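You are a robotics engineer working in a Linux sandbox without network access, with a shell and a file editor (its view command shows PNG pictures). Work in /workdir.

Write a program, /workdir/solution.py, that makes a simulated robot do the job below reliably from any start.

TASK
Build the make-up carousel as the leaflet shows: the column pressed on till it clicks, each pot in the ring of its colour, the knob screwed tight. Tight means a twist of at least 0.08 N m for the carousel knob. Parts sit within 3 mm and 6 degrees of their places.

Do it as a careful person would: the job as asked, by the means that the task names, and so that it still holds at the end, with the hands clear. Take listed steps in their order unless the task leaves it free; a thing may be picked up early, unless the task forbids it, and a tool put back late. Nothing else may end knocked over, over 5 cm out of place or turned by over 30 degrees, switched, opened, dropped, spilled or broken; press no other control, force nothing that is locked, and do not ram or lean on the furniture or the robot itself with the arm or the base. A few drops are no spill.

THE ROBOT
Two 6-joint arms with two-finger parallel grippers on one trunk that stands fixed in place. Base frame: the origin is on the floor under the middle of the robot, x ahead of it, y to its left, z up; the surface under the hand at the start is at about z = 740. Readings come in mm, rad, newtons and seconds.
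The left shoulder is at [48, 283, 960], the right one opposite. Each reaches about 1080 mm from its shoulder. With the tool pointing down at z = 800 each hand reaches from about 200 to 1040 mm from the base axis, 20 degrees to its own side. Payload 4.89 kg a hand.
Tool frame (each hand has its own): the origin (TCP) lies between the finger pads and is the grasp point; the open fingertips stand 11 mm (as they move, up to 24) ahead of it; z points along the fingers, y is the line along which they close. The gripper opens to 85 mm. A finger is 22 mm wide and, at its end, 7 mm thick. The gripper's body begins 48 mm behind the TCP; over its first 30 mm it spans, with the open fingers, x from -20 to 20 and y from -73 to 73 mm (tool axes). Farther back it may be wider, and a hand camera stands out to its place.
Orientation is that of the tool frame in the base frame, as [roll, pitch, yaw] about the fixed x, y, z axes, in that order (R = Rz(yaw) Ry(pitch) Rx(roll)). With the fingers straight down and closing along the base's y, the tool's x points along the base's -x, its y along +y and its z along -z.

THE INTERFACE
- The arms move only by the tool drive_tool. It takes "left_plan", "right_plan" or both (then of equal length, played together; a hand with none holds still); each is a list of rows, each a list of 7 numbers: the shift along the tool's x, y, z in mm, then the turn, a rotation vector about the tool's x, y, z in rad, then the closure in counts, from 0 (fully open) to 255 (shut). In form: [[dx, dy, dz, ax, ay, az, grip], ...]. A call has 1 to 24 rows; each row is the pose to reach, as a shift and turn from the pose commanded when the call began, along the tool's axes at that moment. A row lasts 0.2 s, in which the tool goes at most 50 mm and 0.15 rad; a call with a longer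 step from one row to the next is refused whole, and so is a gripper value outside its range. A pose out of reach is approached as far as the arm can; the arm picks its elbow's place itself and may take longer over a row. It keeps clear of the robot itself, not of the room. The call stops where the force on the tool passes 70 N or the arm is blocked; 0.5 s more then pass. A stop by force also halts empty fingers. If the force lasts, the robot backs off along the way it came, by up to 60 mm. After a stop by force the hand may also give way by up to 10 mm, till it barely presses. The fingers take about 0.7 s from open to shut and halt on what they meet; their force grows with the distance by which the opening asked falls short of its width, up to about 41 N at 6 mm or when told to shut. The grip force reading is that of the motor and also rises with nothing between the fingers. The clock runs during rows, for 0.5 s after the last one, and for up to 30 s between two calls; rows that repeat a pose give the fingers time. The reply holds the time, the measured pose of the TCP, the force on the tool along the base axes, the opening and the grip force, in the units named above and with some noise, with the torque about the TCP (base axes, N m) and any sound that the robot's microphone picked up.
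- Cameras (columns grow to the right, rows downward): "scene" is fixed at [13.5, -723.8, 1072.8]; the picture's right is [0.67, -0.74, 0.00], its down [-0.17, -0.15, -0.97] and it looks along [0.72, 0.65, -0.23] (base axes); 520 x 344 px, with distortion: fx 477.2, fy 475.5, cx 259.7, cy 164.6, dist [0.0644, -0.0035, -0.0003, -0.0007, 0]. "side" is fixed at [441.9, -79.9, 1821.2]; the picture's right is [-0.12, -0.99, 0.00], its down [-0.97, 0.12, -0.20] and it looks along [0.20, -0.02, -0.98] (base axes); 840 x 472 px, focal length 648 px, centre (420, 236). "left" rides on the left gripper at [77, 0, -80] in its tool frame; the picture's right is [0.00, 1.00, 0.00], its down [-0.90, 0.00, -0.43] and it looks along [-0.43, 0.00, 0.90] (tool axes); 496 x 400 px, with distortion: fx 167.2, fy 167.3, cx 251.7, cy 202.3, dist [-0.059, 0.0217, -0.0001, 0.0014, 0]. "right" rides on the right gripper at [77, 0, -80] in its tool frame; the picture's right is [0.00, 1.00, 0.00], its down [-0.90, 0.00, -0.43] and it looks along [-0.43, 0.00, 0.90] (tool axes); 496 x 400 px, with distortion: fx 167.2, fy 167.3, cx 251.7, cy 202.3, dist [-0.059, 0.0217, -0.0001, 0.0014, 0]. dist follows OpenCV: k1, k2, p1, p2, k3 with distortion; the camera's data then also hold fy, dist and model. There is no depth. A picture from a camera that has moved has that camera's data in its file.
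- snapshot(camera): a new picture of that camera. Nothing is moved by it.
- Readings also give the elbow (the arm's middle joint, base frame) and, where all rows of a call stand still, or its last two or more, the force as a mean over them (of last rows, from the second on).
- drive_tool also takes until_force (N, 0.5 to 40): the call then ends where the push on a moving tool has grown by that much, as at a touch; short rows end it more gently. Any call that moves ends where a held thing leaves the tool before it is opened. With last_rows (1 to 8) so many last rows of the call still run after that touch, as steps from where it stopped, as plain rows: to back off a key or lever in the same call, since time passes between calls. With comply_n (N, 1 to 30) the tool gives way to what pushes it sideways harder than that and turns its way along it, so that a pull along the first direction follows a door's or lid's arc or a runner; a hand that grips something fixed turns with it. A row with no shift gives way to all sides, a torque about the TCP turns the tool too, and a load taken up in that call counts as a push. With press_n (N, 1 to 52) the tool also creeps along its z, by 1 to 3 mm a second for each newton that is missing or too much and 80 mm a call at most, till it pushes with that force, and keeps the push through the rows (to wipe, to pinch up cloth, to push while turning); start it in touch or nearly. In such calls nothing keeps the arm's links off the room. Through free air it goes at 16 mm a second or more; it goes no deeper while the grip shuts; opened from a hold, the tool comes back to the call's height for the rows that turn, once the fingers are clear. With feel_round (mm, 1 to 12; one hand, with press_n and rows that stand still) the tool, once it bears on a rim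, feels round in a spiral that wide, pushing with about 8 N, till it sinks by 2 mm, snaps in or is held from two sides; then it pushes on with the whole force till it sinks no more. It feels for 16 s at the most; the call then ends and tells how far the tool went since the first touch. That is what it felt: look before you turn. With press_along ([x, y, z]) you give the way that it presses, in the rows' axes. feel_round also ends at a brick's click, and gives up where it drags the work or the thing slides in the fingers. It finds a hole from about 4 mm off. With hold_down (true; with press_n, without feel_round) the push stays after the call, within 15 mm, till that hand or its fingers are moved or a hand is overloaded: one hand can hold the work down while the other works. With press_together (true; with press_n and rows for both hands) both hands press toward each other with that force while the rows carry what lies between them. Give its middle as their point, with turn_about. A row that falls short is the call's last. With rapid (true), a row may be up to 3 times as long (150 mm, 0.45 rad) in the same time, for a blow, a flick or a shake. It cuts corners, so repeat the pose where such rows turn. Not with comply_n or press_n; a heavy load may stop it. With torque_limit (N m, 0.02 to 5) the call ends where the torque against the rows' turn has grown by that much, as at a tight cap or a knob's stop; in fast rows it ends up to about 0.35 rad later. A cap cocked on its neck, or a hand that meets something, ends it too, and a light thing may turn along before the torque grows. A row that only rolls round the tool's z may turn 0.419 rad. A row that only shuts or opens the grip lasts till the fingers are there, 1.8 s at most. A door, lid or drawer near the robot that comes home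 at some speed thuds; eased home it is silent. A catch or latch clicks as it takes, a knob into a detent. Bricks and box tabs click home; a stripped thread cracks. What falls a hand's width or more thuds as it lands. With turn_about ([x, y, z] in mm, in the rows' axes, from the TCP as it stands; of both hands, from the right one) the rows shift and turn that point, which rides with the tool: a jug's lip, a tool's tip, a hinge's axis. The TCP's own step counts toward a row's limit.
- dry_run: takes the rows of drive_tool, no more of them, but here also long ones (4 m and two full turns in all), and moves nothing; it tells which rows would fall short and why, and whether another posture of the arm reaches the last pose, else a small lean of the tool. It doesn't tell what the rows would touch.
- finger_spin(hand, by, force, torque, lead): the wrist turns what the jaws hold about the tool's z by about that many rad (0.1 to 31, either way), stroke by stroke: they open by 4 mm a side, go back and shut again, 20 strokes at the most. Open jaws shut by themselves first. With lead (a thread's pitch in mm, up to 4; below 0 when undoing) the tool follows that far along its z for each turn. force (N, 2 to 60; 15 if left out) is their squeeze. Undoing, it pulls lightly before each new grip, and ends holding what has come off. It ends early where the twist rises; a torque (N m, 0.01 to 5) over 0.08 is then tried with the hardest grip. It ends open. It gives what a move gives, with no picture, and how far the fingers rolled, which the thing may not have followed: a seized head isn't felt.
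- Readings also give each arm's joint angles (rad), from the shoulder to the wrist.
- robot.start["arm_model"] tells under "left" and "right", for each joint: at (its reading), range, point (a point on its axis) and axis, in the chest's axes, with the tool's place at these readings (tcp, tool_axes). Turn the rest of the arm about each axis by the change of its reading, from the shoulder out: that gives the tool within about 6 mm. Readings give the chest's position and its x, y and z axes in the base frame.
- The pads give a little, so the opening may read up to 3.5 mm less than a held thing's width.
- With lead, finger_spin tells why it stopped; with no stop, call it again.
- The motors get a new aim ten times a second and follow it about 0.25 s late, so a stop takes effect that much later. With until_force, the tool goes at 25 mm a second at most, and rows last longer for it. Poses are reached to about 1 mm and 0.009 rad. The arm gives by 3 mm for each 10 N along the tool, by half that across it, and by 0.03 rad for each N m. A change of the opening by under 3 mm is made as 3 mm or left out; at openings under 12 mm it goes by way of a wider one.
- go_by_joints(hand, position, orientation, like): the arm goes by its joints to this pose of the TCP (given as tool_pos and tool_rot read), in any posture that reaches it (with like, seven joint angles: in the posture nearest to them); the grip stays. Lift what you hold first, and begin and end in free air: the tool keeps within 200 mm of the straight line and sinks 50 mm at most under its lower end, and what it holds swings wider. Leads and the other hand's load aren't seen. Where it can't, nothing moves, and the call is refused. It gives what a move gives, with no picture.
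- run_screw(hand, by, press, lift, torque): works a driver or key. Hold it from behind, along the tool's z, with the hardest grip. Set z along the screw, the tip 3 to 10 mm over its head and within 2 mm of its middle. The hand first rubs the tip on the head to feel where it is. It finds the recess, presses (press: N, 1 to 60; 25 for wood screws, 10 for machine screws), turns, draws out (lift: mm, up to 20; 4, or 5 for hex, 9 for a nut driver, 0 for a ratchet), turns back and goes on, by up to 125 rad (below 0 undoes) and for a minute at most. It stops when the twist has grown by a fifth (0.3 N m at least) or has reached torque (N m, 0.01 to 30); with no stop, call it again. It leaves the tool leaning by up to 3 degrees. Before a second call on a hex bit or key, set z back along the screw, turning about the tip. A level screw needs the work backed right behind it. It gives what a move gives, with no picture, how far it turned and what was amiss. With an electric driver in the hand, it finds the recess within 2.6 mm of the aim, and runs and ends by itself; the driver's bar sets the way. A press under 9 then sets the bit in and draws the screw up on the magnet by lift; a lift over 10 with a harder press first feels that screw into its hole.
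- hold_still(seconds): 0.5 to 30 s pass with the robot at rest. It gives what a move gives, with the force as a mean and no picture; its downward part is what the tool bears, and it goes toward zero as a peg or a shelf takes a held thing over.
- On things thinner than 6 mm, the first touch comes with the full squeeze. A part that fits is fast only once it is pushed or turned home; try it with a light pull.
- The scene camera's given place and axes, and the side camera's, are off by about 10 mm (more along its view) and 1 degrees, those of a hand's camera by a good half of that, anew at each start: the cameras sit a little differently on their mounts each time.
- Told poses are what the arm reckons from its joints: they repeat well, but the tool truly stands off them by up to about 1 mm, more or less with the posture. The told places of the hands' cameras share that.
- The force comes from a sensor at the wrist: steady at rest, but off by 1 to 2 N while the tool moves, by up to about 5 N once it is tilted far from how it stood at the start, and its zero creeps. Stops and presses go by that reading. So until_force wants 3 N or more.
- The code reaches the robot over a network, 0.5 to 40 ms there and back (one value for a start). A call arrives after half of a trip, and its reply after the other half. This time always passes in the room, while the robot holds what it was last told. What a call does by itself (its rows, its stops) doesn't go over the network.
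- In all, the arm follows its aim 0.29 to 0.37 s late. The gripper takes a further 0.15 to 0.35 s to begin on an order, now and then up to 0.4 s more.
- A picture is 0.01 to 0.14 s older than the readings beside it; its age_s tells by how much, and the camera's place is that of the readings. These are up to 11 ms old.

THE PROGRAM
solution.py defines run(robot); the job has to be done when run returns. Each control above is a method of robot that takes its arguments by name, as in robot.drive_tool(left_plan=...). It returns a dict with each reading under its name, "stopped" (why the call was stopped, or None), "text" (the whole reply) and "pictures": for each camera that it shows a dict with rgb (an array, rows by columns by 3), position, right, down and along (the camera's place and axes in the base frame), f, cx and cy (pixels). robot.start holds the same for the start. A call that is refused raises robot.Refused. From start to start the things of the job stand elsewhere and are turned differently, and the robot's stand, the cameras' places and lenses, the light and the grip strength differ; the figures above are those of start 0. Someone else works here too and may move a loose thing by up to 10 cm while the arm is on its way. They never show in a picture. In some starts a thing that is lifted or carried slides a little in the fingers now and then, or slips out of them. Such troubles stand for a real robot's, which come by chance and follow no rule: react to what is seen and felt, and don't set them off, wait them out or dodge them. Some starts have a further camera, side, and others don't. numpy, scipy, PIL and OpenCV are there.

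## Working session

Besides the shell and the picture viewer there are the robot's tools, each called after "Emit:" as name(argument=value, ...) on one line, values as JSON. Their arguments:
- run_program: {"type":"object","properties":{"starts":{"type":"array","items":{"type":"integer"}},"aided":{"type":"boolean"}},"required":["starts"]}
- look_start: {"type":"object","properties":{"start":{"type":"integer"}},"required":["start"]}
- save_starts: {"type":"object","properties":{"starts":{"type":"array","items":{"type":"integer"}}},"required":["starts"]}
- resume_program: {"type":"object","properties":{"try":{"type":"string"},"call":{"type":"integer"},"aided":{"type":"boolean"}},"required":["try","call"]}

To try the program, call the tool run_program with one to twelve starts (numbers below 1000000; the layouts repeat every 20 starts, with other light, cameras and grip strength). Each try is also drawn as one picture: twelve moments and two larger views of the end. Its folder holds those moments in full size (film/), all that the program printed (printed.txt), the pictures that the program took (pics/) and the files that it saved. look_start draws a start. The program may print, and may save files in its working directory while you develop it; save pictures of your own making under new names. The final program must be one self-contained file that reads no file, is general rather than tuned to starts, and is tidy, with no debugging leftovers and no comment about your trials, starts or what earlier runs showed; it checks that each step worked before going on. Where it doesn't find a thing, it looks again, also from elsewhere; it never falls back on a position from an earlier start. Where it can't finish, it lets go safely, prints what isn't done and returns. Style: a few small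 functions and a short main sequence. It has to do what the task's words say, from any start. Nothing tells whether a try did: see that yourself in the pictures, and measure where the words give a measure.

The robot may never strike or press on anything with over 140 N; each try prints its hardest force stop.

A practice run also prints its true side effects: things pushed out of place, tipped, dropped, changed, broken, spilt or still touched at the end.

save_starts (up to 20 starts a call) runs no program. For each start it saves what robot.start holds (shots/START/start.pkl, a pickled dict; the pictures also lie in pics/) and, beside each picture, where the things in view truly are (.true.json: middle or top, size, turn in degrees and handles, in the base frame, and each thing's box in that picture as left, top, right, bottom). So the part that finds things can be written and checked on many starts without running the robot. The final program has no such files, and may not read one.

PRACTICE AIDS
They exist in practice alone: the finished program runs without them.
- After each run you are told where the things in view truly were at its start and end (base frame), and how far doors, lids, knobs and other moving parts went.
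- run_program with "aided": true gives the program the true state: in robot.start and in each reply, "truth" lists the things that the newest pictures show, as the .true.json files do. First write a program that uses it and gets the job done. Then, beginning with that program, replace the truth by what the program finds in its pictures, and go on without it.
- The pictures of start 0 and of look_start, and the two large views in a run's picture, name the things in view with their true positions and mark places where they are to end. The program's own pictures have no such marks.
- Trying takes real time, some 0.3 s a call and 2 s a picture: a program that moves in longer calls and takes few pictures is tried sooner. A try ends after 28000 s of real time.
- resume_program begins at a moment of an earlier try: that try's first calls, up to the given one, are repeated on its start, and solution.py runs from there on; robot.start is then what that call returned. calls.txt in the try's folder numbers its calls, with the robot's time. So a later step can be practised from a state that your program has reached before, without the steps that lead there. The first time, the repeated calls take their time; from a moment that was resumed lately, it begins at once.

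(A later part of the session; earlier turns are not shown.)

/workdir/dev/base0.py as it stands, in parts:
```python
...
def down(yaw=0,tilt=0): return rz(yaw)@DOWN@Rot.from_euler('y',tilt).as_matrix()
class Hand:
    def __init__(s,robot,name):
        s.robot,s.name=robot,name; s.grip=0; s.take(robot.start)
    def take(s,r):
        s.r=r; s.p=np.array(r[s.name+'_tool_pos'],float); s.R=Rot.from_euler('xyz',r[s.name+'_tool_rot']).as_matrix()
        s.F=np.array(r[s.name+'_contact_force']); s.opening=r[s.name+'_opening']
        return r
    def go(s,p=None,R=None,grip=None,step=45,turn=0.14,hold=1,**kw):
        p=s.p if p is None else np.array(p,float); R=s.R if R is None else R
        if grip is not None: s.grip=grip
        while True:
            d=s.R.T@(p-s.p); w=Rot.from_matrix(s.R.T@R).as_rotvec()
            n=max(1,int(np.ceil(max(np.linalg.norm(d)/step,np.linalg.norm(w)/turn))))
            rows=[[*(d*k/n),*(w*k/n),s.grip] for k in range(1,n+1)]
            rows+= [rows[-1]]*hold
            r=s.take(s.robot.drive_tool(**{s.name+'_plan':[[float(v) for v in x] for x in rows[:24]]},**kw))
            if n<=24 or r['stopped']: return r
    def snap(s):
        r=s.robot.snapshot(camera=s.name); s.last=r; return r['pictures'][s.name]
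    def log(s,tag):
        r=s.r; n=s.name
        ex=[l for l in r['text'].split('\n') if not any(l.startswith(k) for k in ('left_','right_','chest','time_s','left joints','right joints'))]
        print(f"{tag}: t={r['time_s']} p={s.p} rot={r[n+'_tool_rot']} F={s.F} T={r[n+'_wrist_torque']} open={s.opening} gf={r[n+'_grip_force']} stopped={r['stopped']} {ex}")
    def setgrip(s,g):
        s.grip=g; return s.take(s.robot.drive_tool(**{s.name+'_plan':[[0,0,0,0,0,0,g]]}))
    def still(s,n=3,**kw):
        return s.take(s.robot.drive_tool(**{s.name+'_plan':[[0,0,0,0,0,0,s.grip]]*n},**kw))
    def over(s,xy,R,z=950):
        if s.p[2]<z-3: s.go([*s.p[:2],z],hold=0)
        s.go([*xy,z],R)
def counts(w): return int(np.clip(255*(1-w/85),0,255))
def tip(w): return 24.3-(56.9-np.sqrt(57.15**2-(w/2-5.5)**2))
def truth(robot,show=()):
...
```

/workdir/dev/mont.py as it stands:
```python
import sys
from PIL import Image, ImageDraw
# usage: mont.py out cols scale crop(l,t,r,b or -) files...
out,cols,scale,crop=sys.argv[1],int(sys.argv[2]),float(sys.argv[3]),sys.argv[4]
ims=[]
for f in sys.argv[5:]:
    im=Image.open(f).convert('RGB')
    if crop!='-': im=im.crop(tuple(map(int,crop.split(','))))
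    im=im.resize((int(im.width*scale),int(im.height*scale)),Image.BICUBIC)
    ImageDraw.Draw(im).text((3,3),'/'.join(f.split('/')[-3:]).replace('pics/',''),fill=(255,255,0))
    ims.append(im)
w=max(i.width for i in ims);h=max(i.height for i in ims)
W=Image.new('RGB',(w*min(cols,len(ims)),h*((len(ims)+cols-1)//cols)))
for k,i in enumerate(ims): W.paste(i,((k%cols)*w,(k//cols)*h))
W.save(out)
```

View /workdir/va.png

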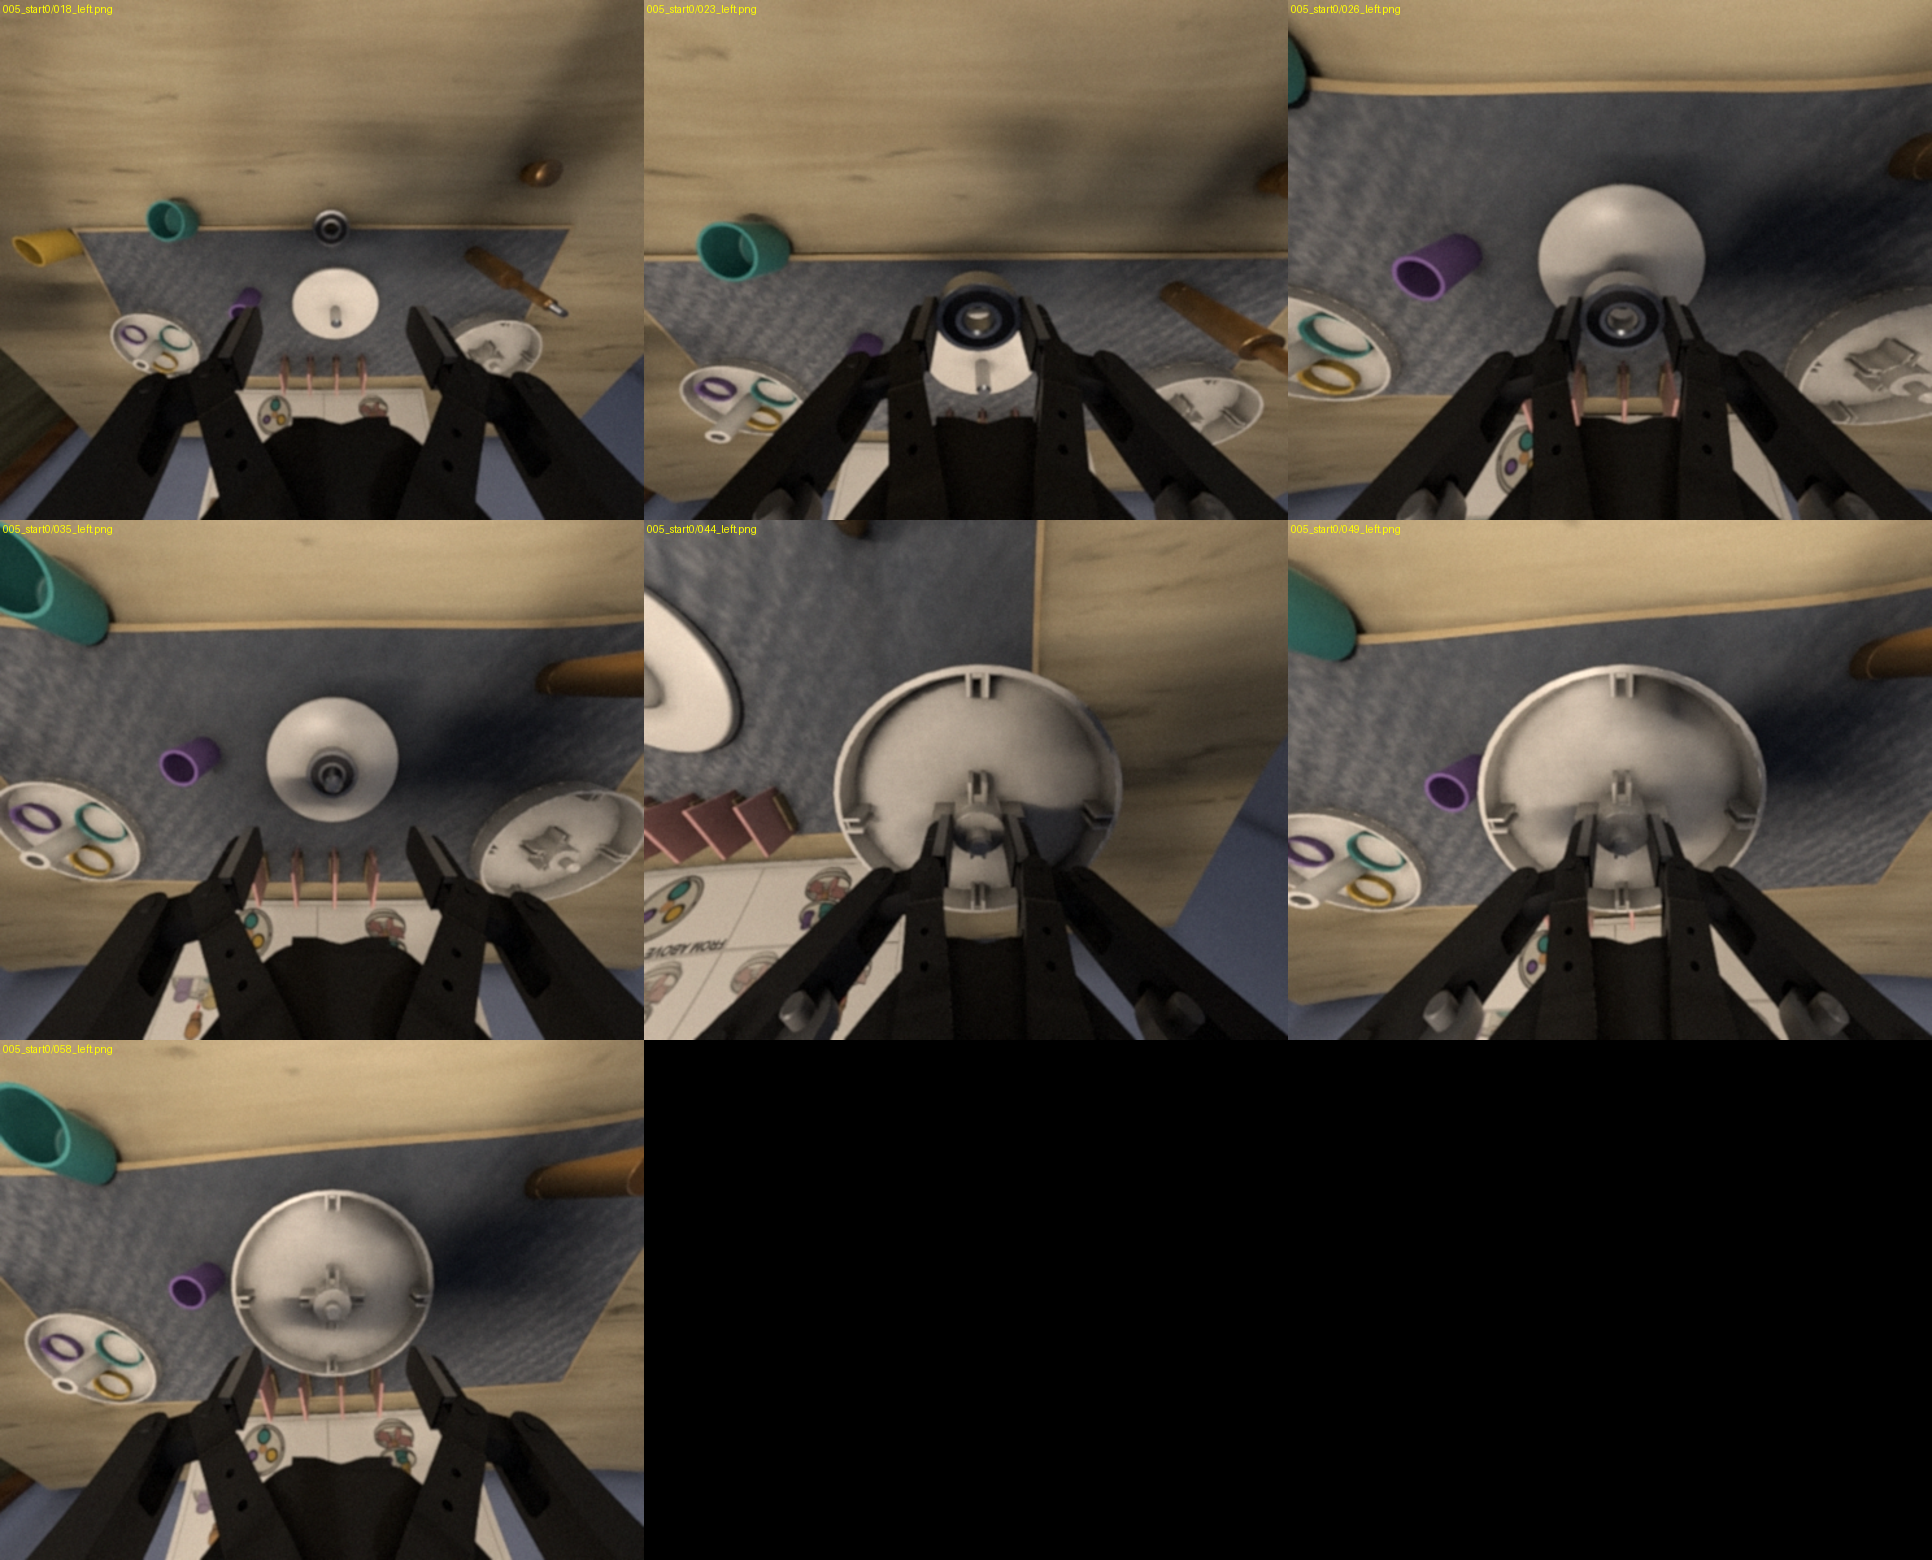

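```bash
cd /workdir; cat dev/base0.py > solution.py; cat >> solution.py <<'E'
def run(robot):
    L,Rr=Hand(robot,'left'),Hand(robot,'right')
    h=L
    def err(p,R,tag): print(tag,np.round(h.p-p,1),np.round(Rot.from_matrix(h.R@R.T).as_rotvec(),3),h.r['left_joint angles'])
    for p,R in (((645,-39,900),down(0.5)),((600,50,900),down(-1.2)),((700,0,880),down())):
        p=np.array(p,float)
        h.go(p,R,hold=0); err(p,R,'go')
        h.still(2); err(p,R,'still')
        h.still(5); err(p,R,'still')
        for i in range(3):
            h.go(p,R,hold=0); err(p,R,'fix')
        for i in range(3):
            h.take(robot.drive_tool(left_plan=[[0,0,4,0,0,0,0],[0,0,8,0,0,0,0]])); p=p-[0,0,8]; err(p,R,'down')
        h.take(robot.drive_tool(left_plan=[[0,0,-24,0,0,0,0]])); p=p+[0,0,24]; err(p,R,'up')
        for d in (0.3,0.3,0.3,-0.3,-0.3,-0.3,-0.3):
            h.take(robot.drive_tool(left_plan=[[0,d,0,0,0,0,0]])); p=p+d*R[:,1]; err(p,R,f'side {d}')
E
```

```text
(no output)
```

Emit:
resume_program(try="runs/005_start0", call=49, aided=true)

```text
start 0: the program ran to its end; ended at 111 s after 51 calls; force stops 0; side effects: none; picture: runs/006_start0/film.png
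truly, at the start (base frame, mm): carousel foot middle [645.0, -39.0, 774.0], turned 16.0 degrees; bearing ring middle [517.0, -46.0, 755.0], turned -87.0 degrees; large carousel tray middle [756.0, 238.0, 771.0], turned -94.0 degrees; tray divider middle [790.0, 12.0, 771.0], turned 0.0 degrees; tray divider middle [790.0, -36.0, 771.0], turned 0.0 degrees; tray divider middle [790.0, -84.0, 771.0], turned 0.0 degrees; tray divider middle [790.0, -132.0, 771.0], turned 0.0 degrees; small carousel tray middle [736.0, -364.0, 773.0], turned -156.0 degrees; teal brush pot middle [503.0, -254.0, 762.0], turned 121.0 degrees; purple brush pot middle [630.0, -174.0, 772.0], turned -93.0 degrees; yellow brush pot middle [538.0, -440.0, 764.0], turned 99.0 degrees; carousel column middle [560.0, 165.0, 817.0], turned -90.0 degrees; carousel knob middle [448.0, 212.0, 755.0], turned 122.0 degrees; carousel parts board middle [675.0, -60.0, 750.0], turned -90.0 degrees; carousel leaflet middle [970.0, -60.0, 873.0], turned -90.0 degrees
truly, at the end (base frame, mm): carousel foot middle [645.0, -39.0, 774.0], turned 17.0 degrees; bearing ring middle [645.0, -40.0, 771.0], turned -87.0 degrees; large carousel tray middle [645.0, -39.0, 801.0], turned -94.0 degrees; tray divider middle [790.0, 12.0, 771.0], turned 0.0 degrees; tray divider middle [790.0, -36.0, 771.0], turned 0.0 degrees; tray divider middle [790.0, -84.0, 771.0], turned 0.0 degrees; tray divider middle [790.0, -132.0, 771.0], turned 0.0 degrees; small carousel tray middle [736.0, -364.0, 773.0], turned -156.0 degrees; teal brush pot middle [503.0, -254.0, 762.0], turned 121.0 degrees; purple brush pot middle [630.0, -174.0, 772.0], turned -93.0 degrees; yellow brush pot middle [538.0, -440.0, 764.0], turned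 99.0 degrees; carousel column middle [560.0, 165.0, 817.0], turned -90.0 degrees; carousel knob middle [448.0, 212.0, 755.0], turned 122.0 degrees; carousel parts board middle [675.0, -60.0, 750.0], turned -90.0 degrees; carousel leaflet middle [970.0, -60.0, 873.0], turned -90.0 degrees
1] [-0.002  0.001  0.001] [0.394, 0.51, 0.0, 1.613, 2.122, 1.569, -0.805]
down [ 0.4 -0.6  0.2] [-0.002  0.001  0.001] [0.394, 0.518, 0.0, 1.62, 2.138, 1.569, -0.805]
up [-0.5 -0.4 -0.3] [ 0.003  0.005 -0.008] [0.396, 0.492, 0.0, 1.592, 2.077, 1.573, -0.812]
side 0.3 [-0.5 -0.4 -0.6] [ 0.003  0.005 -0.008] [0.396, 0.492, 0.0, 1.592, 2.077, 1.573, -0.812]
side 0.3 [-0.7 -0.6 -0.6] [ 0.003  0.005 -0.008] [0.396, 0.492, 0.0, 1.592, 2.077, 1.573, -0.812]
side 0.3 [ 0.5 -0.7 -0.7] [ 0.003  0.005 -0.008] [0.394, 0.496, 0.0, 1.587, 2.075, 1.573, -0.813]
side -0.3 [ 0.6 -0.6 -0.6] [ 0.003  0.005 -0.008] [0.394, 0.496, 0.0, 1.588, 2.075, 1.573, -0.813]
side -0.3 [ 0.3 -1.1 -0.4] [ 0.003  0.005 -0.008] [0.396, 0.494, 0.0, 1.588, 2.077, 1.573, -0.812]
side -0.3 [-0.1 -0.5 -0.6] [ 0.003  0.005 -0.008] [0.396, 0.492, 0.0, 1.592, 2.077, 1.573, -0.812]
side -0.3 [ 0.2 -0.4 -0.6] [ 0.003  0.005 -0.008] [0.396, 0.492, 0.0, 1.592, 2.077, 1.573, -0.812]
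go [0.3 0.1 0.2] [0.002 0.002 0.002] [0.405, 0.754, 0.0, 1.201, 1.953, 1.571, 0.407]
still [0.3 0.2 0.5] [ 0.001 -0.    -0.001] [0.405, 0.752, 0.0, 1.204, 1.957, 1.571, 0.403]
still [0.3 0.2 0.4] [ 0.001 -0.    -0.001] [0.405, 0.752, 0.0, 1.204, 1.957, 1.571, 0.403]
fix [0.3 0.2 0.4] [ 0.001 -0.    -0.001] [0.405, 0.754, 0.0, 1.204, 1.957, 1.571, 0.403]
fix [-0.3 -0.5  0.6] [ 0.001 -0.    -0.001] [0.405, 0.752, 0.0, 1.204, 1.957, 1.571, 0.405]
fix [ 0.3  0.1 -0.9] [ 0.001 -0.    -0.001] [0.405, 0.754, 0.0, 1.204, 1.958, 1.571, 0.403]
down [ 0.5  0.3 -0.4] [0.    0.    0.009] [0.405, 0.761, 0.0, 1.213, 1.974, 1.571, 0.412]
down [ 0.3  0.7 -0.8] [0.    0.    0.009] [0.405, 0.77, 0.0, 1.222, 1.991, 1.571, 0.412]
down [ 0.4  0.3 -0.4] [0.    0.    0.009] [0.405, 0.778, 0.0, 1.227, 2.005, 1.571, 0.412]
up [ 0.5  0.5 -0.7] [0.    0.    0.009] [0.405, 0.754, 0.0, 1.206, 1.96, 1.571, 0.412]
side 0.3 [ 0.4  0.1 -0.7] [0.    0.    0.009] [0.405, 0.754, 0.0, 1.206, 1.96, 1.571, 0.412]
side 0.3 [ 0.4 -0.2 -0.7] [0.    0.    0.009] [0.405, 0.754, 0.0, 1.206, 1.96, 1.571, 0.412]
side 0.3 [-0.5  0.2 -0.4] [0.    0.    0.009] [0.403, 0.75, 0.0, 1.21, 1.962, 1.571, 0.412]
side -0.3 [-0.6  0.5 -0.5] [0.    0.    0.009] [0.403, 0.752, 0.0, 1.21, 1.962, 1.571, 0.412]
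side -0.3 [ 0.3  0.  -0.6] [0.    0.    0.009] [0.405, 0.754, 0.0, 1.206, 1.958, 1.571, 0.412]
side -0.3 [ 0.3  0.4 -0.6] [0.    0.    0.009] [0.405, 0.754, 0.0, 1.206, 1.96, 1.571, 0.412]
side -0.3 [ 0.3  0.7 -0.6] [0.    0.    0.009] [0.405, 0.754, 0.0, 1.206, 1.96, 1.571, 0.412]
```

```bash
cd /workdir; head -45 runs/006_start0/printed.txt
```

```text
go [ 0.1  0.2 -0.2] [-0.     0.002  0.001] [0.483, 0.684, 0.0, 1.274, 1.957, 1.569, 0.984]
still [ 0.1  0.1 -0.2] [-0.002  0.001 -0.   ] [0.483, 0.682, 0.0, 1.274, 1.958, 1.569, 0.983]
still [ 0.1  0.1 -0.2] [-0.002  0.001 -0.   ] [0.483, 0.682, 0.0, 1.274, 1.958, 1.569, 0.983]
fix [ 0.1  0.1 -0.2] [-0.002  0.001 -0.   ] [0.483, 0.682, 0.0, 1.274, 1.958, 1.569, 0.983]
fix [ 0.1  0.1 -0.3] [-0.002  0.001 -0.   ] [0.483, 0.682, 0.0, 1.274, 1.958, 1.569, 0.983]
fix [0.3 0.1 1. ] [-0.002  0.001 -0.   ] [0.483, 0.682, 0.0, 1.272, 1.957, 1.569, 0.983]
down [0.2 0.  0.3] [-0.002  0.001 -0.   ] [0.483, 0.689, 0.0, 1.283, 1.972, 1.569, 0.983]
down [0.1 0.  0.8] [-0.002  0.001 -0.   ] [0.483, 0.698, 0.0, 1.292, 1.99, 1.569, 0.983]
down [ 0.2 -0.2  0.6] [-0.002  0.001 -0.   ] [0.483, 0.707, 0.0, 1.299, 2.005, 1.569, 0.984]
up [0.1 0.1 0.3] [ 0.     0.003 -0.   ] [0.483, 0.684, 0.0, 1.271, 1.953, 1.571, 0.984]
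side 0.3 [ 0.1 -0.5  0.5] [ 0.003  0.003 -0.   ] [0.485, 0.686, 0.0, 1.267, 1.95, 1.573, 0.984]
side 0.3 [ 0.3 -0.7  0.5] [ 0.003  0.003 -0.   ] [0.485, 0.686, 0.0, 1.267, 1.95, 1.573, 0.984]
side 0.3 [-0.1 -0.4  0.7] [ 0.003  0.003 -0.   ] [0.483, 0.682, 0.0, 1.272, 1.951, 1.573, 0.984]
side -0.3 [-0.2 -0.2  0.6] [ 0.003  0.003 -0.   ] [0.485, 0.682, 0.0, 1.272, 1.951, 1.573, 0.984]
side -0.3 [ 0.3 -0.5  0.5] [ 0.003  0.003 -0.   ] [0.485, 0.686, 0.0, 1.267, 1.95, 1.573, 0.984]
side -0.3 [ 0.2 -0.2  0.7] [ 0.003  0.003 -0.   ] [0.485, 0.686, 0.0, 1.267, 1.95, 1.573, 0.984]
side -0.3 [0.1 0.1 0.6] [ 0.003  0.003 -0.   ] [0.485, 0.686, 0.0, 1.267, 1.95, 1.573, 0.984]
go [ 0.2 -0.3  0.8] [ 0.002 -0.006 -0.001] [0.396, 0.487, 0.0, 1.599, 2.091, 1.576, -0.805]
still [ 0.  -0.5 -0.2] [ 0.004 -0.005  0.001] [0.398, 0.489, 0.0, 1.599, 2.091, 1.576, -0.801]
still [ 0.  -0.4 -0.2] [ 0.004 -0.005  0.001] [0.398, 0.489, 0.0, 1.599, 2.091, 1.576, -0.801]
fix [ 0.  -0.4 -0.2] [-0.002  0.001  0.001] [0.394, 0.49, 0.0, 1.597, 2.086, 1.569, -0.805]
fix [0.2 1.1 0.8] [-0.002  0.001  0.001] [0.393, 0.487, 0.0, 1.599, 2.086, 1.569, -0.806]
fix [ 0.1 -0.5 -0.1] [-0.002  0.001  0.001] [0.394, 0.49, 0.0, 1.597, 2.086, 1.569, -0.805]
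down [ 0.3 -0.4  0.1] [-0.002  0.001  0.001] [0.394, 0.499, 0.0, 1.604, 2.103, 1.569, -0.805]
down [ 0.5 -0.5 -0.1] [-0.002  0.001  0.001] [0.394, 0.51, 0.0, 1.613, 2.122, 1.569, -0.805]
down [ 0.4 -0.6  0.2] [-0.002  0.001  0.001] [0.394, 0.518, 0.0, 1.62, 2.138, 1.569, -0.805]
up [-0.5 -0.4 -0.3] [ 0.003  0.005 -0.008] [0.396, 0.492, 0.0, 1.592, 2.077, 1.573, -0.812]
side 0.3 [-0.5 -0.4 -0.6] [ 0.003  0.005 -0.008] [0.396, 0.492, 0.0, 1.592, 2.077, 1.573, -0.812]
side 0.3 [-0.7 -0.6 -0.6] [ 0.003  0.005 -0.008] [0.396, 0.492, 0.0, 1.592, 2.077, 1.573, -0.812]
side 0.3 [ 0.5 -0.7 -0.7] [ 0.003  0.005 -0.008] [0.394, 0.496, 0.0, 1.587, 2.075, 1.573, -0.813]
side -0.3 [ 0.6 -0.6 -0.6] [ 0.003  0.005 -0.008] [0.394, 0.496, 0.0, 1.588, 2.075, 1.573, -0.813]
side -0.3 [ 0.3 -1.1 -0.4] [ 0.003  0.005 -0.008] [0.396, 0.494, 0.0, 1.588, 2.077, 1.573, -0.812]
side -0.3 [-0.1 -0.5 -0.6] [ 0.003  0.005 -0.008] [0.396, 0.492, 0.0, 1.592, 2.077, 1.573, -0.812]
side -0.3 [ 0.2 -0.4 -0.6] [ 0.003  0.005 -0.008] [0.396, 0.492, 0.0, 1.592, 2.077, 1.573, -0.812]
go [0.3 0.1 0.2] [0.002 0.002 0.002] [0.405, 0.754, 0.0, 1.201, 1.953, 1.571, 0.407]
still [0.3 0.2 0.5] [ 0.001 -0.    -0.001] [0.405, 0.752, 0.0, 1.204, 1.957, 1.571, 0.403]
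still [0.3 0.2 0.4] [ 0.001 -0.    -0.001] [0.405, 0.752, 0.0, 1.204, 1.957, 1.571, 0.403]
fix [0.3 0.2 0.4] [ 0.001 -0.    -0.001] [0.405, 0.754, 0.0, 1.204, 1.957, 1.571, 0.403]
fix [-0.3 -0.5  0.6] [ 0.001 -0.    -0.001] [0.405, 0.752, 0.0, 1.204, 1.957, 1.571, 0.405]
fix [ 0.3  0.1 -0.9] [ 0.001 -0.    -0.001] [0.405, 0.754, 0.0, 1.204, 1.958, 1.571, 0.403]
down [ 0.5  0.3 -0.4] [0.    0.    0.009] [0.405, 0.761, 0.0, 1.213, 1.974, 1.571, 0.412]
down [ 0.3  0.7 -0.8] [0.    0.    0.009] [0.405, 0.77, 0.0, 1.222, 1.991, 1.571, 0.412]
down [ 0.4  0.3 -0.4] [0.    0.    0.009] [0.405, 0.778, 0.0, 1.227, 2.005, 1.571, 0.412]
up [ 0.5  0.5 -0.7] [0.    0.    0.009] [0.405, 0.754, 0.0, 1.206, 1.96, 1.571, 0.412]
side 0.3 [ 0.4  0.1 -0.7] [0.    0.    0.009] [0.405, 0.754, 0.0, 1.206, 1.96, 1.571, 0.412]
```

```bash
cd /workdir; python3 - <<'E'
s=open('dev/base0.py').read()
s=s.replace("s.grip=0; s.take(robot.start)","s.take(robot.start); s.cp,s.cR=s.p.copy(),s.R.copy(); s.grip=255 if robot.start[name+'_grip_force']>10 else counts(s.opening)")
a=s.index("    def go("); b=s.index("    def snap")
s=s[:a]+'''    def go(s,p=None,R=None,grip=None,step=45,turn=0.14,hold=1,**kw):
        p=s.cp if p is None else np.array(p,float); R=s.cR if R is None else R
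        if grip is not None: s.grip=grip
        while True:
            d=s.cR.T@(p-s.cp); w=Rot.from_matrix(s.cR.T@R).as_rotvec()
            n=max(1,int(np.ceil(max(np.linalg.norm(d)/step,np.linalg.norm(w)/turn))))
            rows=[[*(d*k/n),*(w*k/n),s.grip] for k in range(1,n+1)]
            rows=(rows+[rows[-1]]*hold)[:24]
            r=s.take(s.robot.drive_tool(**{s.name+'_plan':[[float(v) for v in x] for x in rows]},**kw))
            if r['stopped']:
                D=s.cR@d; u=(s.p-s.cp)@D/max(D@D,1e-6); s.cp=s.cp+u*D; s.cR=s.cR@Rot.from_rotvec(w*u).as_matrix()
                if np.linalg.norm(s.cp-s.p)>2: s.sync()
                return r
            s.cp=s.cp+s.cR@rows[-1][:3]; s.cR=s.cR@Rot.from_rotvec(rows[-1][3:6]).as_matrix()
            if np.linalg.norm(s.cp-s.p)>3: print('SHORT',s.cp,s.p,r['text'][-400:]); s.sync(); return r
            if n<=24: return r
    def sync(s): s.cp,s.cR=s.p.copy(),s.R.copy()
'''+s[b:]
s=s.replace("s.go([*s.p[:2],z],hold=0)","s.go([*s.cp[:2],z],hold=0)")
s=s.replace("""stopped={r['stopped']} {ex}")""","""{ex}")""")
open('dev/base0.py','w').write(s)
E
cat dev/base0.py > solution.py; cat >> solution.py <<'E'
def run(robot):
    L,Rr=Hand(robot,'left'),Hand(robot,'right')
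    h=L
    foot=np.array([645,-39.])
    for i,(y,a) in enumerate(((12,-4),(-36,86),(-84,176),(-132,-94))):
        h.over((790,y),down(),880); 
        if i==0: h.setgrip(0); h.snap()
        h.setgrip(counts(25))
        h.go((790,y,794-18+tip(4)),hold=2)
        h.setgrip(255); h.log('grip')
        h.go((790,y,890),hold=3); h.log('lift'); h.snap()
        T=truth(robot)
        y0=T['large tray'][0]['yaw']+90; a=np.radians(a+y0+4)
        yaw=(a+np.pi/2)%np.pi-np.pi/2
        q=foot+53*np.array([np.cos(a),np.sin(a)])
        h.over(q,down(yaw),890)
        h.go((*q,802+4+28+tip(4)),hold=3); h.log('above'); h.snap()
        h.go((*q,775+28+tip(4)),until_force=4,step=3); h.log('down')
        h.setgrip(counts(20))
        h.over(q,down(yaw),890)
        truth(robot,['large tray','tray divider'])
    h.setgrip(0); h.snap()
    # column
    h.over((560,165),down(),960); h.setgrip(counts(45))
    h.go((560,165,748+76+tip(14)),hold=2); h.setgrip(255); h.log('grip')
    h.go((560,165,950),hold=3); h.log('lift'); h.snap()
    h.over(foot,down(),950)
    h.go((*foot,828+76+tip(14)),hold=3); h.log('above'); h.snap()
    h.go((*foot,808+76+tip(14)),until_force=4,step=3); h.log('down')
    truth(robot,['column'])
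    for f in (10,20,30,40,50):
        h.still(10,press_n=f); h.log(f'press {f}'); h.sync()
        truth(robot,['column'])
        if 'click' in h.r['text']: break
    print(list(h.r))
    h.setgrip(counts(45)); h.log('open')
    h.over(foot,down(),1010); h.setgrip(0); h.snap()
    truth(robot,['column','large tray','foot'])
    h.over((560,400),down(),1010)
E
```

```text
(no output)
```

Emit:
resume_program(try="runs/005_start0", call=49, aided=true)

```text
start 0: the program ran to its end; ended at 172 s after 94 calls; force stops 0; side effects: none; picture: runs/007_start0/film.png
truly, at the start (base frame, mm): carousel foot middle [645.0, -39.0, 774.0], turned 16.0 degrees; bearing ring middle [517.0, -46.0, 755.0], turned -87.0 degrees; large carousel tray middle [756.0, 238.0, 771.0], turned -94.0 degrees; tray divider middle [790.0, 12.0, 771.0], turned 0.0 degrees; tray divider middle [790.0, -36.0, 771.0], turned 0.0 degrees; tray divider middle [790.0, -84.0, 771.0], turned 0.0 degrees; tray divider middle [790.0, -132.0, 771.0], turned 0.0 degrees; small carousel tray middle [736.0, -364.0, 773.0], turned -156.0 degrees; teal brush pot middle [503.0, -254.0, 762.0], turned 121.0 degrees; purple brush pot middle [630.0, -174.0, 772.0], turned -93.0 degrees; yellow brush pot middle [538.0, -440.0, 764.0], turned 99.0 degrees; carousel column middle [560.0, 165.0, 817.0], turned -90.0 degrees; carousel knob middle [448.0, 212.0, 755.0], turned 122.0 degrees; carousel parts board middle [675.0, -60.0, 750.0], turned -90.0 degrees; carousel leaflet middle [970.0, -60.0, 873.0], turned -90.0 degrees
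truly, at the end (base frame, mm): carousel foot middle [645.0, -39.0, 774.0], turned 17.0 degrees; large carousel tray middle [646.0, -40.0, 801.0], turned -94.0 degrees; tray divider middle [699.0, -44.0, 805.0], turned -4.0 degrees; tray divider middle [649.0, 13.0, 805.0], turned 86.0 degrees; tray divider middle [593.0, -36.0, 805.0], turned -4.0 degrees; tray divider middle [642.0, -92.0, 805.0], turned 86.0 degrees; small carousel tray middle [736.0, -364.0, 773.0], turned -156.0 degrees; teal brush pot middle [503.0, -254.0, 762.0], turned 121.0 degrees; purple brush pot middle [630.0, -174.0, 772.0], turned -93.0 degrees; yellow brush pot middle [538.0, -440.0, 764.0], turned 98.0 degrees; carousel column middle [646.0, -40.0, 881.0], turned -90.0 degrees; carousel knob middle [448.0, 212.0, 755.0], turned 122.0 degrees; carousel parts board middle [675.0, -60.0, 750.0], turned -90.0 degrees
6] rot=[3.14, 0.0, -3.136] F=[-0.7 -0.1  8.4] T=[0.18, 0.13, 0.02] open=14.0 gf=40.8 []
   TRUTH column {'centre': [645.0, -40.0, 882.0], 'yaw': -90.0, 'tilt': 0, 'foot_top_z': [813.0, 951.0]}
press 20: t=154.7 p=[645.2 -39.8 913.5] rot=[3.14, 0.0, -3.136] F=[-2.   1.  19.8] T=[0.27, 0.26, 0.02] open=14.0 gf=40.6 []
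   TRUTH column {'centre': [646.0, -40.0, 882.0], 'yaw': -90.0, 'tilt': 0, 'foot_top_z': [813.0, 951.0]}
press 30: t=157.3 p=[645.4 -39.7 912.5] rot=[-3.141, 0.005, -3.137] F=[-5.4  3.6 29.2] T=[0.17, 0.16, -0.01] open=14.0 gf=41.0 ['heard: snap']
   TRUTH column {'centre': [646.0, -40.0, 881.0], 'yaw': -90.0, 'tilt': 1, 'foot_top_z': [812.0, 950.0]}
press 40: t=160.0 p=[645.5 -39.8 911.3] rot=[3.14, 0.009, -3.137] F=[-5.7  5.8 40.4] T=[0.27, 0.28, -0.01] open=14.0 gf=40.7 []
   TRUTH column {'centre': [646.0, -40.0, 881.0], 'yaw': -90.0, 'tilt': 0, 'foot_top_z': [812.0, 950.0]}
press 50: t=162.6 p=[645.6 -39.6 911.2] rot=[-3.141, 0.01, -3.137] F=[-6.6  4.2 47.9] T=[0.24, 0.32, 0.02] open=14.0 gf=40.9 []
   TRUTH column {'centre': [646.0, -40.0, 881.0], 'yaw': -90.0, 'tilt': 0, 'foot_top_z': [812.0, 950.0]}
['stopped', 'text', 'time_s', 'left_tool_pos', 'left_tool_rot', 'left_contact_force', 'left_mean force', 'left_wrist_torque', 'left_opening', 'left_grip_force', 'left_joint angles', 'left_elbow', 'right_tool_pos', 'right_tool_rot', 'right_contact_force', 'right_mean force', 'right_wrist_torque', 'right_opening', 'right_grip_force', 'right_joint angles', 'right_elbow', "left joints allow a turn about the tool's z of", 'chest position', 'chest axes', 'truth', 'pictures']
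open: t=164.9 p=[646.  -39.7 911.4] rot=[3.142, 0.005, -3.138] F=[ 0.4 -0.2  0.3] T=[0.02, 0.07, 0.01] open=44.8 gf=0.0 []
SHORT [ 645.6  -39.6 1010. ] [645.5 -39.4 984.6] .141]
right_contact_force: [1.2, -0.4, 0.4]
right_wrist_torque: [0.08, 0.18, 0.0]
right_opening: 85.1
right_grip_force: 0.1
right_joint angles: [-0.213, 0.185, 0.0, 1.878, 2.065, 1.571, -0.213]
right_elbow: [138.2, -430.2, 1378.0]
left joints allow a turn about the tool's z of: [3.491, -2.443]
chest position: [0.3, -0.2, 960.0]
chest axes: [[1.0, 0.0, -0.0001], [0.0, 1.0, 0.0], [0.0001, 0.0, 1.0]]
   TRUTH column {'centre': [646.0, -40.0, 881.0], 'yaw': -90.0, 'tilt': 0, 'foot_top_z': [812.0, 950.0]}
   TRUTH large tray {'centre': [646.0, -40.0, 801.0], 'yaw': -94.0, 'tilt': 0, 'foot_top_z': [778.0, 824.0]}
   TRUTH foot {'centre': [645.0, -39.0, 774.0], 'yaw': 17.0, 'tilt': 0, 'foot_top_z': [748.0, 800.0]}
```

```bash
cd /workdir; cut -c1-210 runs/007_start0/printed.txt | grep -v "centre': \[790" | head -48; cat runs/007_start0/calls.txt | tail -3; P=runs/007_start0/pics; F=($(ls $P/*left.png)); echo ${F[@]##*/}; python3 dev/mont.py va.png 4 2 128,110,368,350 ${F[@]: -12}
```

```text
grip: t=66.6 p=[790.3  12.1 799.7] rot=[-3.138, -0.005, 3.141] F=[ 0.1  0.  -0.7] T=[0.0, 0.03, 0.02] open=3.9 gf=36.9 []
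lift: t=68.2 p=[790.7  11.3 889.9] rot=[-3.138, -0.005, 3.141] F=[ 1.  -0.2  0.2] T=[0.03, 0.15, -0.01] open=3.9 gf=36.5 []
above: t=71.1 p=[698.3 -42.5 857.9] rot=[-3.136, -0.004, 3.073] F=[ 0.4 -0.4 -0.1] T=[0.06, 0.04, 0.01] open=3.9 gf=37.0 []
down: t=74.0 p=[698.6 -42.8 833.8] rot=[-3.136, -0.004, 3.073] F=[ 1.  -0.5  0.6] T=[0.07, 0.13, 0.01] open=3.9 gf=36.8 ["stopped in row 11 (left hand): the force on the tool changed by as much as was asked; th
   TRUTH large tray {'centre': [645.0, -39.0, 801.0], 'yaw': -94.0, 'tilt': 0, 'foot_top_z': [778.0, 824.0]}
   TRUTH tray divider {'centre': [698.0, -43.0, 805.0], 'yaw': -4.0, 'tilt': 0, 'foot_top_z': [782.0, 828.0]}
grip: t=82.9 p=[790.5 -35.7 800.2] rot=[-3.138, -0.006, -3.142] F=[0.7 0.2 0.6] T=[0.0, 0.12, 0.02] open=3.9 gf=36.5 []
lift: t=84.5 p=[790.9 -36.6 889.7] rot=[-3.138, -0.006, -3.142] F=[ 0.  -0.2  0. ] T=[0.02, 0.0, 0.0] open=3.9 gf=36.2 []
above: t=89.1 p=[648.8  13.7 858.3] rot=[3.14, -0.003, -1.642] F=[1.1 0.1 0.1] T=[-0.02, 0.17, 0.03] open=3.9 gf=36.6 []
down: t=91.9 p=[648.7  13.7 834.1] rot=[3.14, -0.003, -1.642] F=[0.3 0.2 1. ] T=[-0.04, 0.03, 0.01] open=3.9 gf=36.8 ["stopped in row 11 (left hand): the force on the tool changed by as much as was asked; the c
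   TRUTH large tray {'centre': [645.0, -39.0, 801.0], 'yaw': -94.0, 'tilt': 0, 'foot_top_z': [778.0, 824.0]}
   TRUTH tray divider {'centre': [698.0, -43.0, 805.0], 'yaw': -4.0, 'tilt': 0, 'foot_top_z': [782.0, 828.0]}
   TRUTH tray divider {'centre': [648.0, 13.0, 805.0], 'yaw': 86.0, 'tilt': 0, 'foot_top_z': [782.0, 828.0]}
grip: t=102.2 p=[790.6 -83.9 800.1] rot=[-3.138, -0.002, -3.142] F=[0.  1.4 0.5] T=[0.16, -0.02, 0.0] open=3.9 gf=36.8 []
lift: t=103.8 p=[789.8 -84.5 889.7] rot=[-3.14, -0.003, 3.142] F=[0.5 0.1 0.1] T=[-0.01, 0.09, 0.01] open=3.9 gf=36.8 []
above: t=107.2 p=[592.6 -35.5 858.5] rot=[3.14, -0.004, 3.074] F=[ 0.8 -0.7 -0.5] T=[0.09, 0.13, 0.02] open=3.9 gf=37.1 []
down: t=109.9 p=[592.2 -35.2 834.2] rot=[3.14, -0.004, 3.074] F=[ 0.7 -0.3  0.6] T=[0.02, 0.07, 0.0] open=3.9 gf=37.2 ["stopped in row 11 (left hand): the force on the tool changed by as much as was asked; the 
   TRUTH large tray {'centre': [645.0, -39.0, 801.0], 'yaw': -94.0, 'tilt': 0, 'foot_top_z': [778.0, 824.0]}
   TRUTH tray divider {'centre': [698.0, -43.0, 805.0], 'yaw': -4.0, 'tilt': 0, 'foot_top_z': [782.0, 828.0]}
   TRUTH tray divider {'centre': [648.0, 13.0, 805.0], 'yaw': 86.0, 'tilt': 0, 'foot_top_z': [782.0, 828.0]}
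   TRUTH tray divider {'centre': [592.0, -36.0, 805.0], 'yaw': -4.0, 'tilt': 0, 'foot_top_z': [782.0, 828.0]}
SHORT [ 790. -132.  880.] [ 786.2 -129.7  879. ] 141]
right_contact_force: [0.7, -0.1, 0.6]
right_wrist_torque: [0.04, 0.12, -0.01]
right_opening: 85.1
right_grip_force: 0.1
right_joint angles: [-0.213, 0.185, 0.0, 1.878, 2.063, 1.571, -0.213]
right_elbow: [138.2, -430.2, 1378.0]
left joints allow a turn about the tool's z of: [3.491, -2.443]
chest position: [0.1, 0.1, 960.1]
chest axes: [[1.0, 0.0, 0.0], [0.0, 1.0, -0.0001], [0.0, 0.0001, 1.0]]
grip: t=119.0 p=[ 789.8 -132.   801. ] rot=[-3.14, -0.001, 3.136] F=[-0.2  0.6  0.2] T=[0.01, -0.02, 0.03] open=3.9 gf=36.7 []
SHORT [ 790. -132.  890.] [ 787.7 -130.7  877.9] .141]
right_contact_force: [1.0, 0.1, -0.4]
right_wrist_torque: [0.01, 0.14, 0.0]
right_opening: 85.1
right_grip_force: 0.1
right_joint angles: [-0.213, 0.185, 0.0, 1.878, 2.063, 1.571, -0.213]
right_elbow: [138.2, -430.2, 1378.0]
left joints allow a turn about the tool's z of: [3.491, -2.443]
chest position: [0.3, -0.0, 960.1]
chest axes: [[1.0, 0.0, -0.0002], [0.0, 1.0, 0.0], [0.0002, 0.0, 1.0]]
lift: t=120.0 p=[ 787.7 -130.7  877.9] rot=[-3.133, 0.003, 3.136] F=[ 0.   0.1 -0.4] T=[-0.03, 0.0, 0.0] open=3.9 gf=37.0 ['left hand out of reach, approached as far as the arm can: row 2 (row 2: joint 3 at its
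above: t=125.5 p=[641.2 -92.9 858.9] rot=[-3.142, -0.004, -1.639] F=[-0.3 -0.4 -0.2] T=[0.05, -0.04, 0.0] open=3.9 gf=37.1 []
down: t=128.2 p=[641.5 -92.4 834.9] rot=[-3.142, -0.004, -1.639] F=[ 0.6 -0.5  1.5] T=[0.04, 0.08, 0.0] open=3.9 gf=36.7 ["stopped in row 11 (left hand): the force on the tool changed by as much as was asked; t
   TRUTH large tray {'centre': [645.0, -39.0, 801.0], 'yaw': -94.0, 'tilt': 0, 'foot_top_z': [778.0, 824.0]}
   TRUTH tray divider {'centre': [698.0, -43.0, 805.0], 'yaw': -4.0, 'tilt': 0, 'foot_top_z': [782.0, 828.0]}
   TRUTH tray divider {'centre': [648.0, 13.0, 805.0], 'yaw': 86.0, 'tilt': 0, 'foot_top_z': [782.0, 828.0]}
141 169.0 s snapshot
142 169.1 s snapshot
143 171.9 s drive_tool
063_left.png 069_left.png 073_left.png 086_left.png 090_left.png 103_left.png 107_left.png 120_left.png 125_left.png 133_left.png 141_left.png 145_left.png 162_left.png
```

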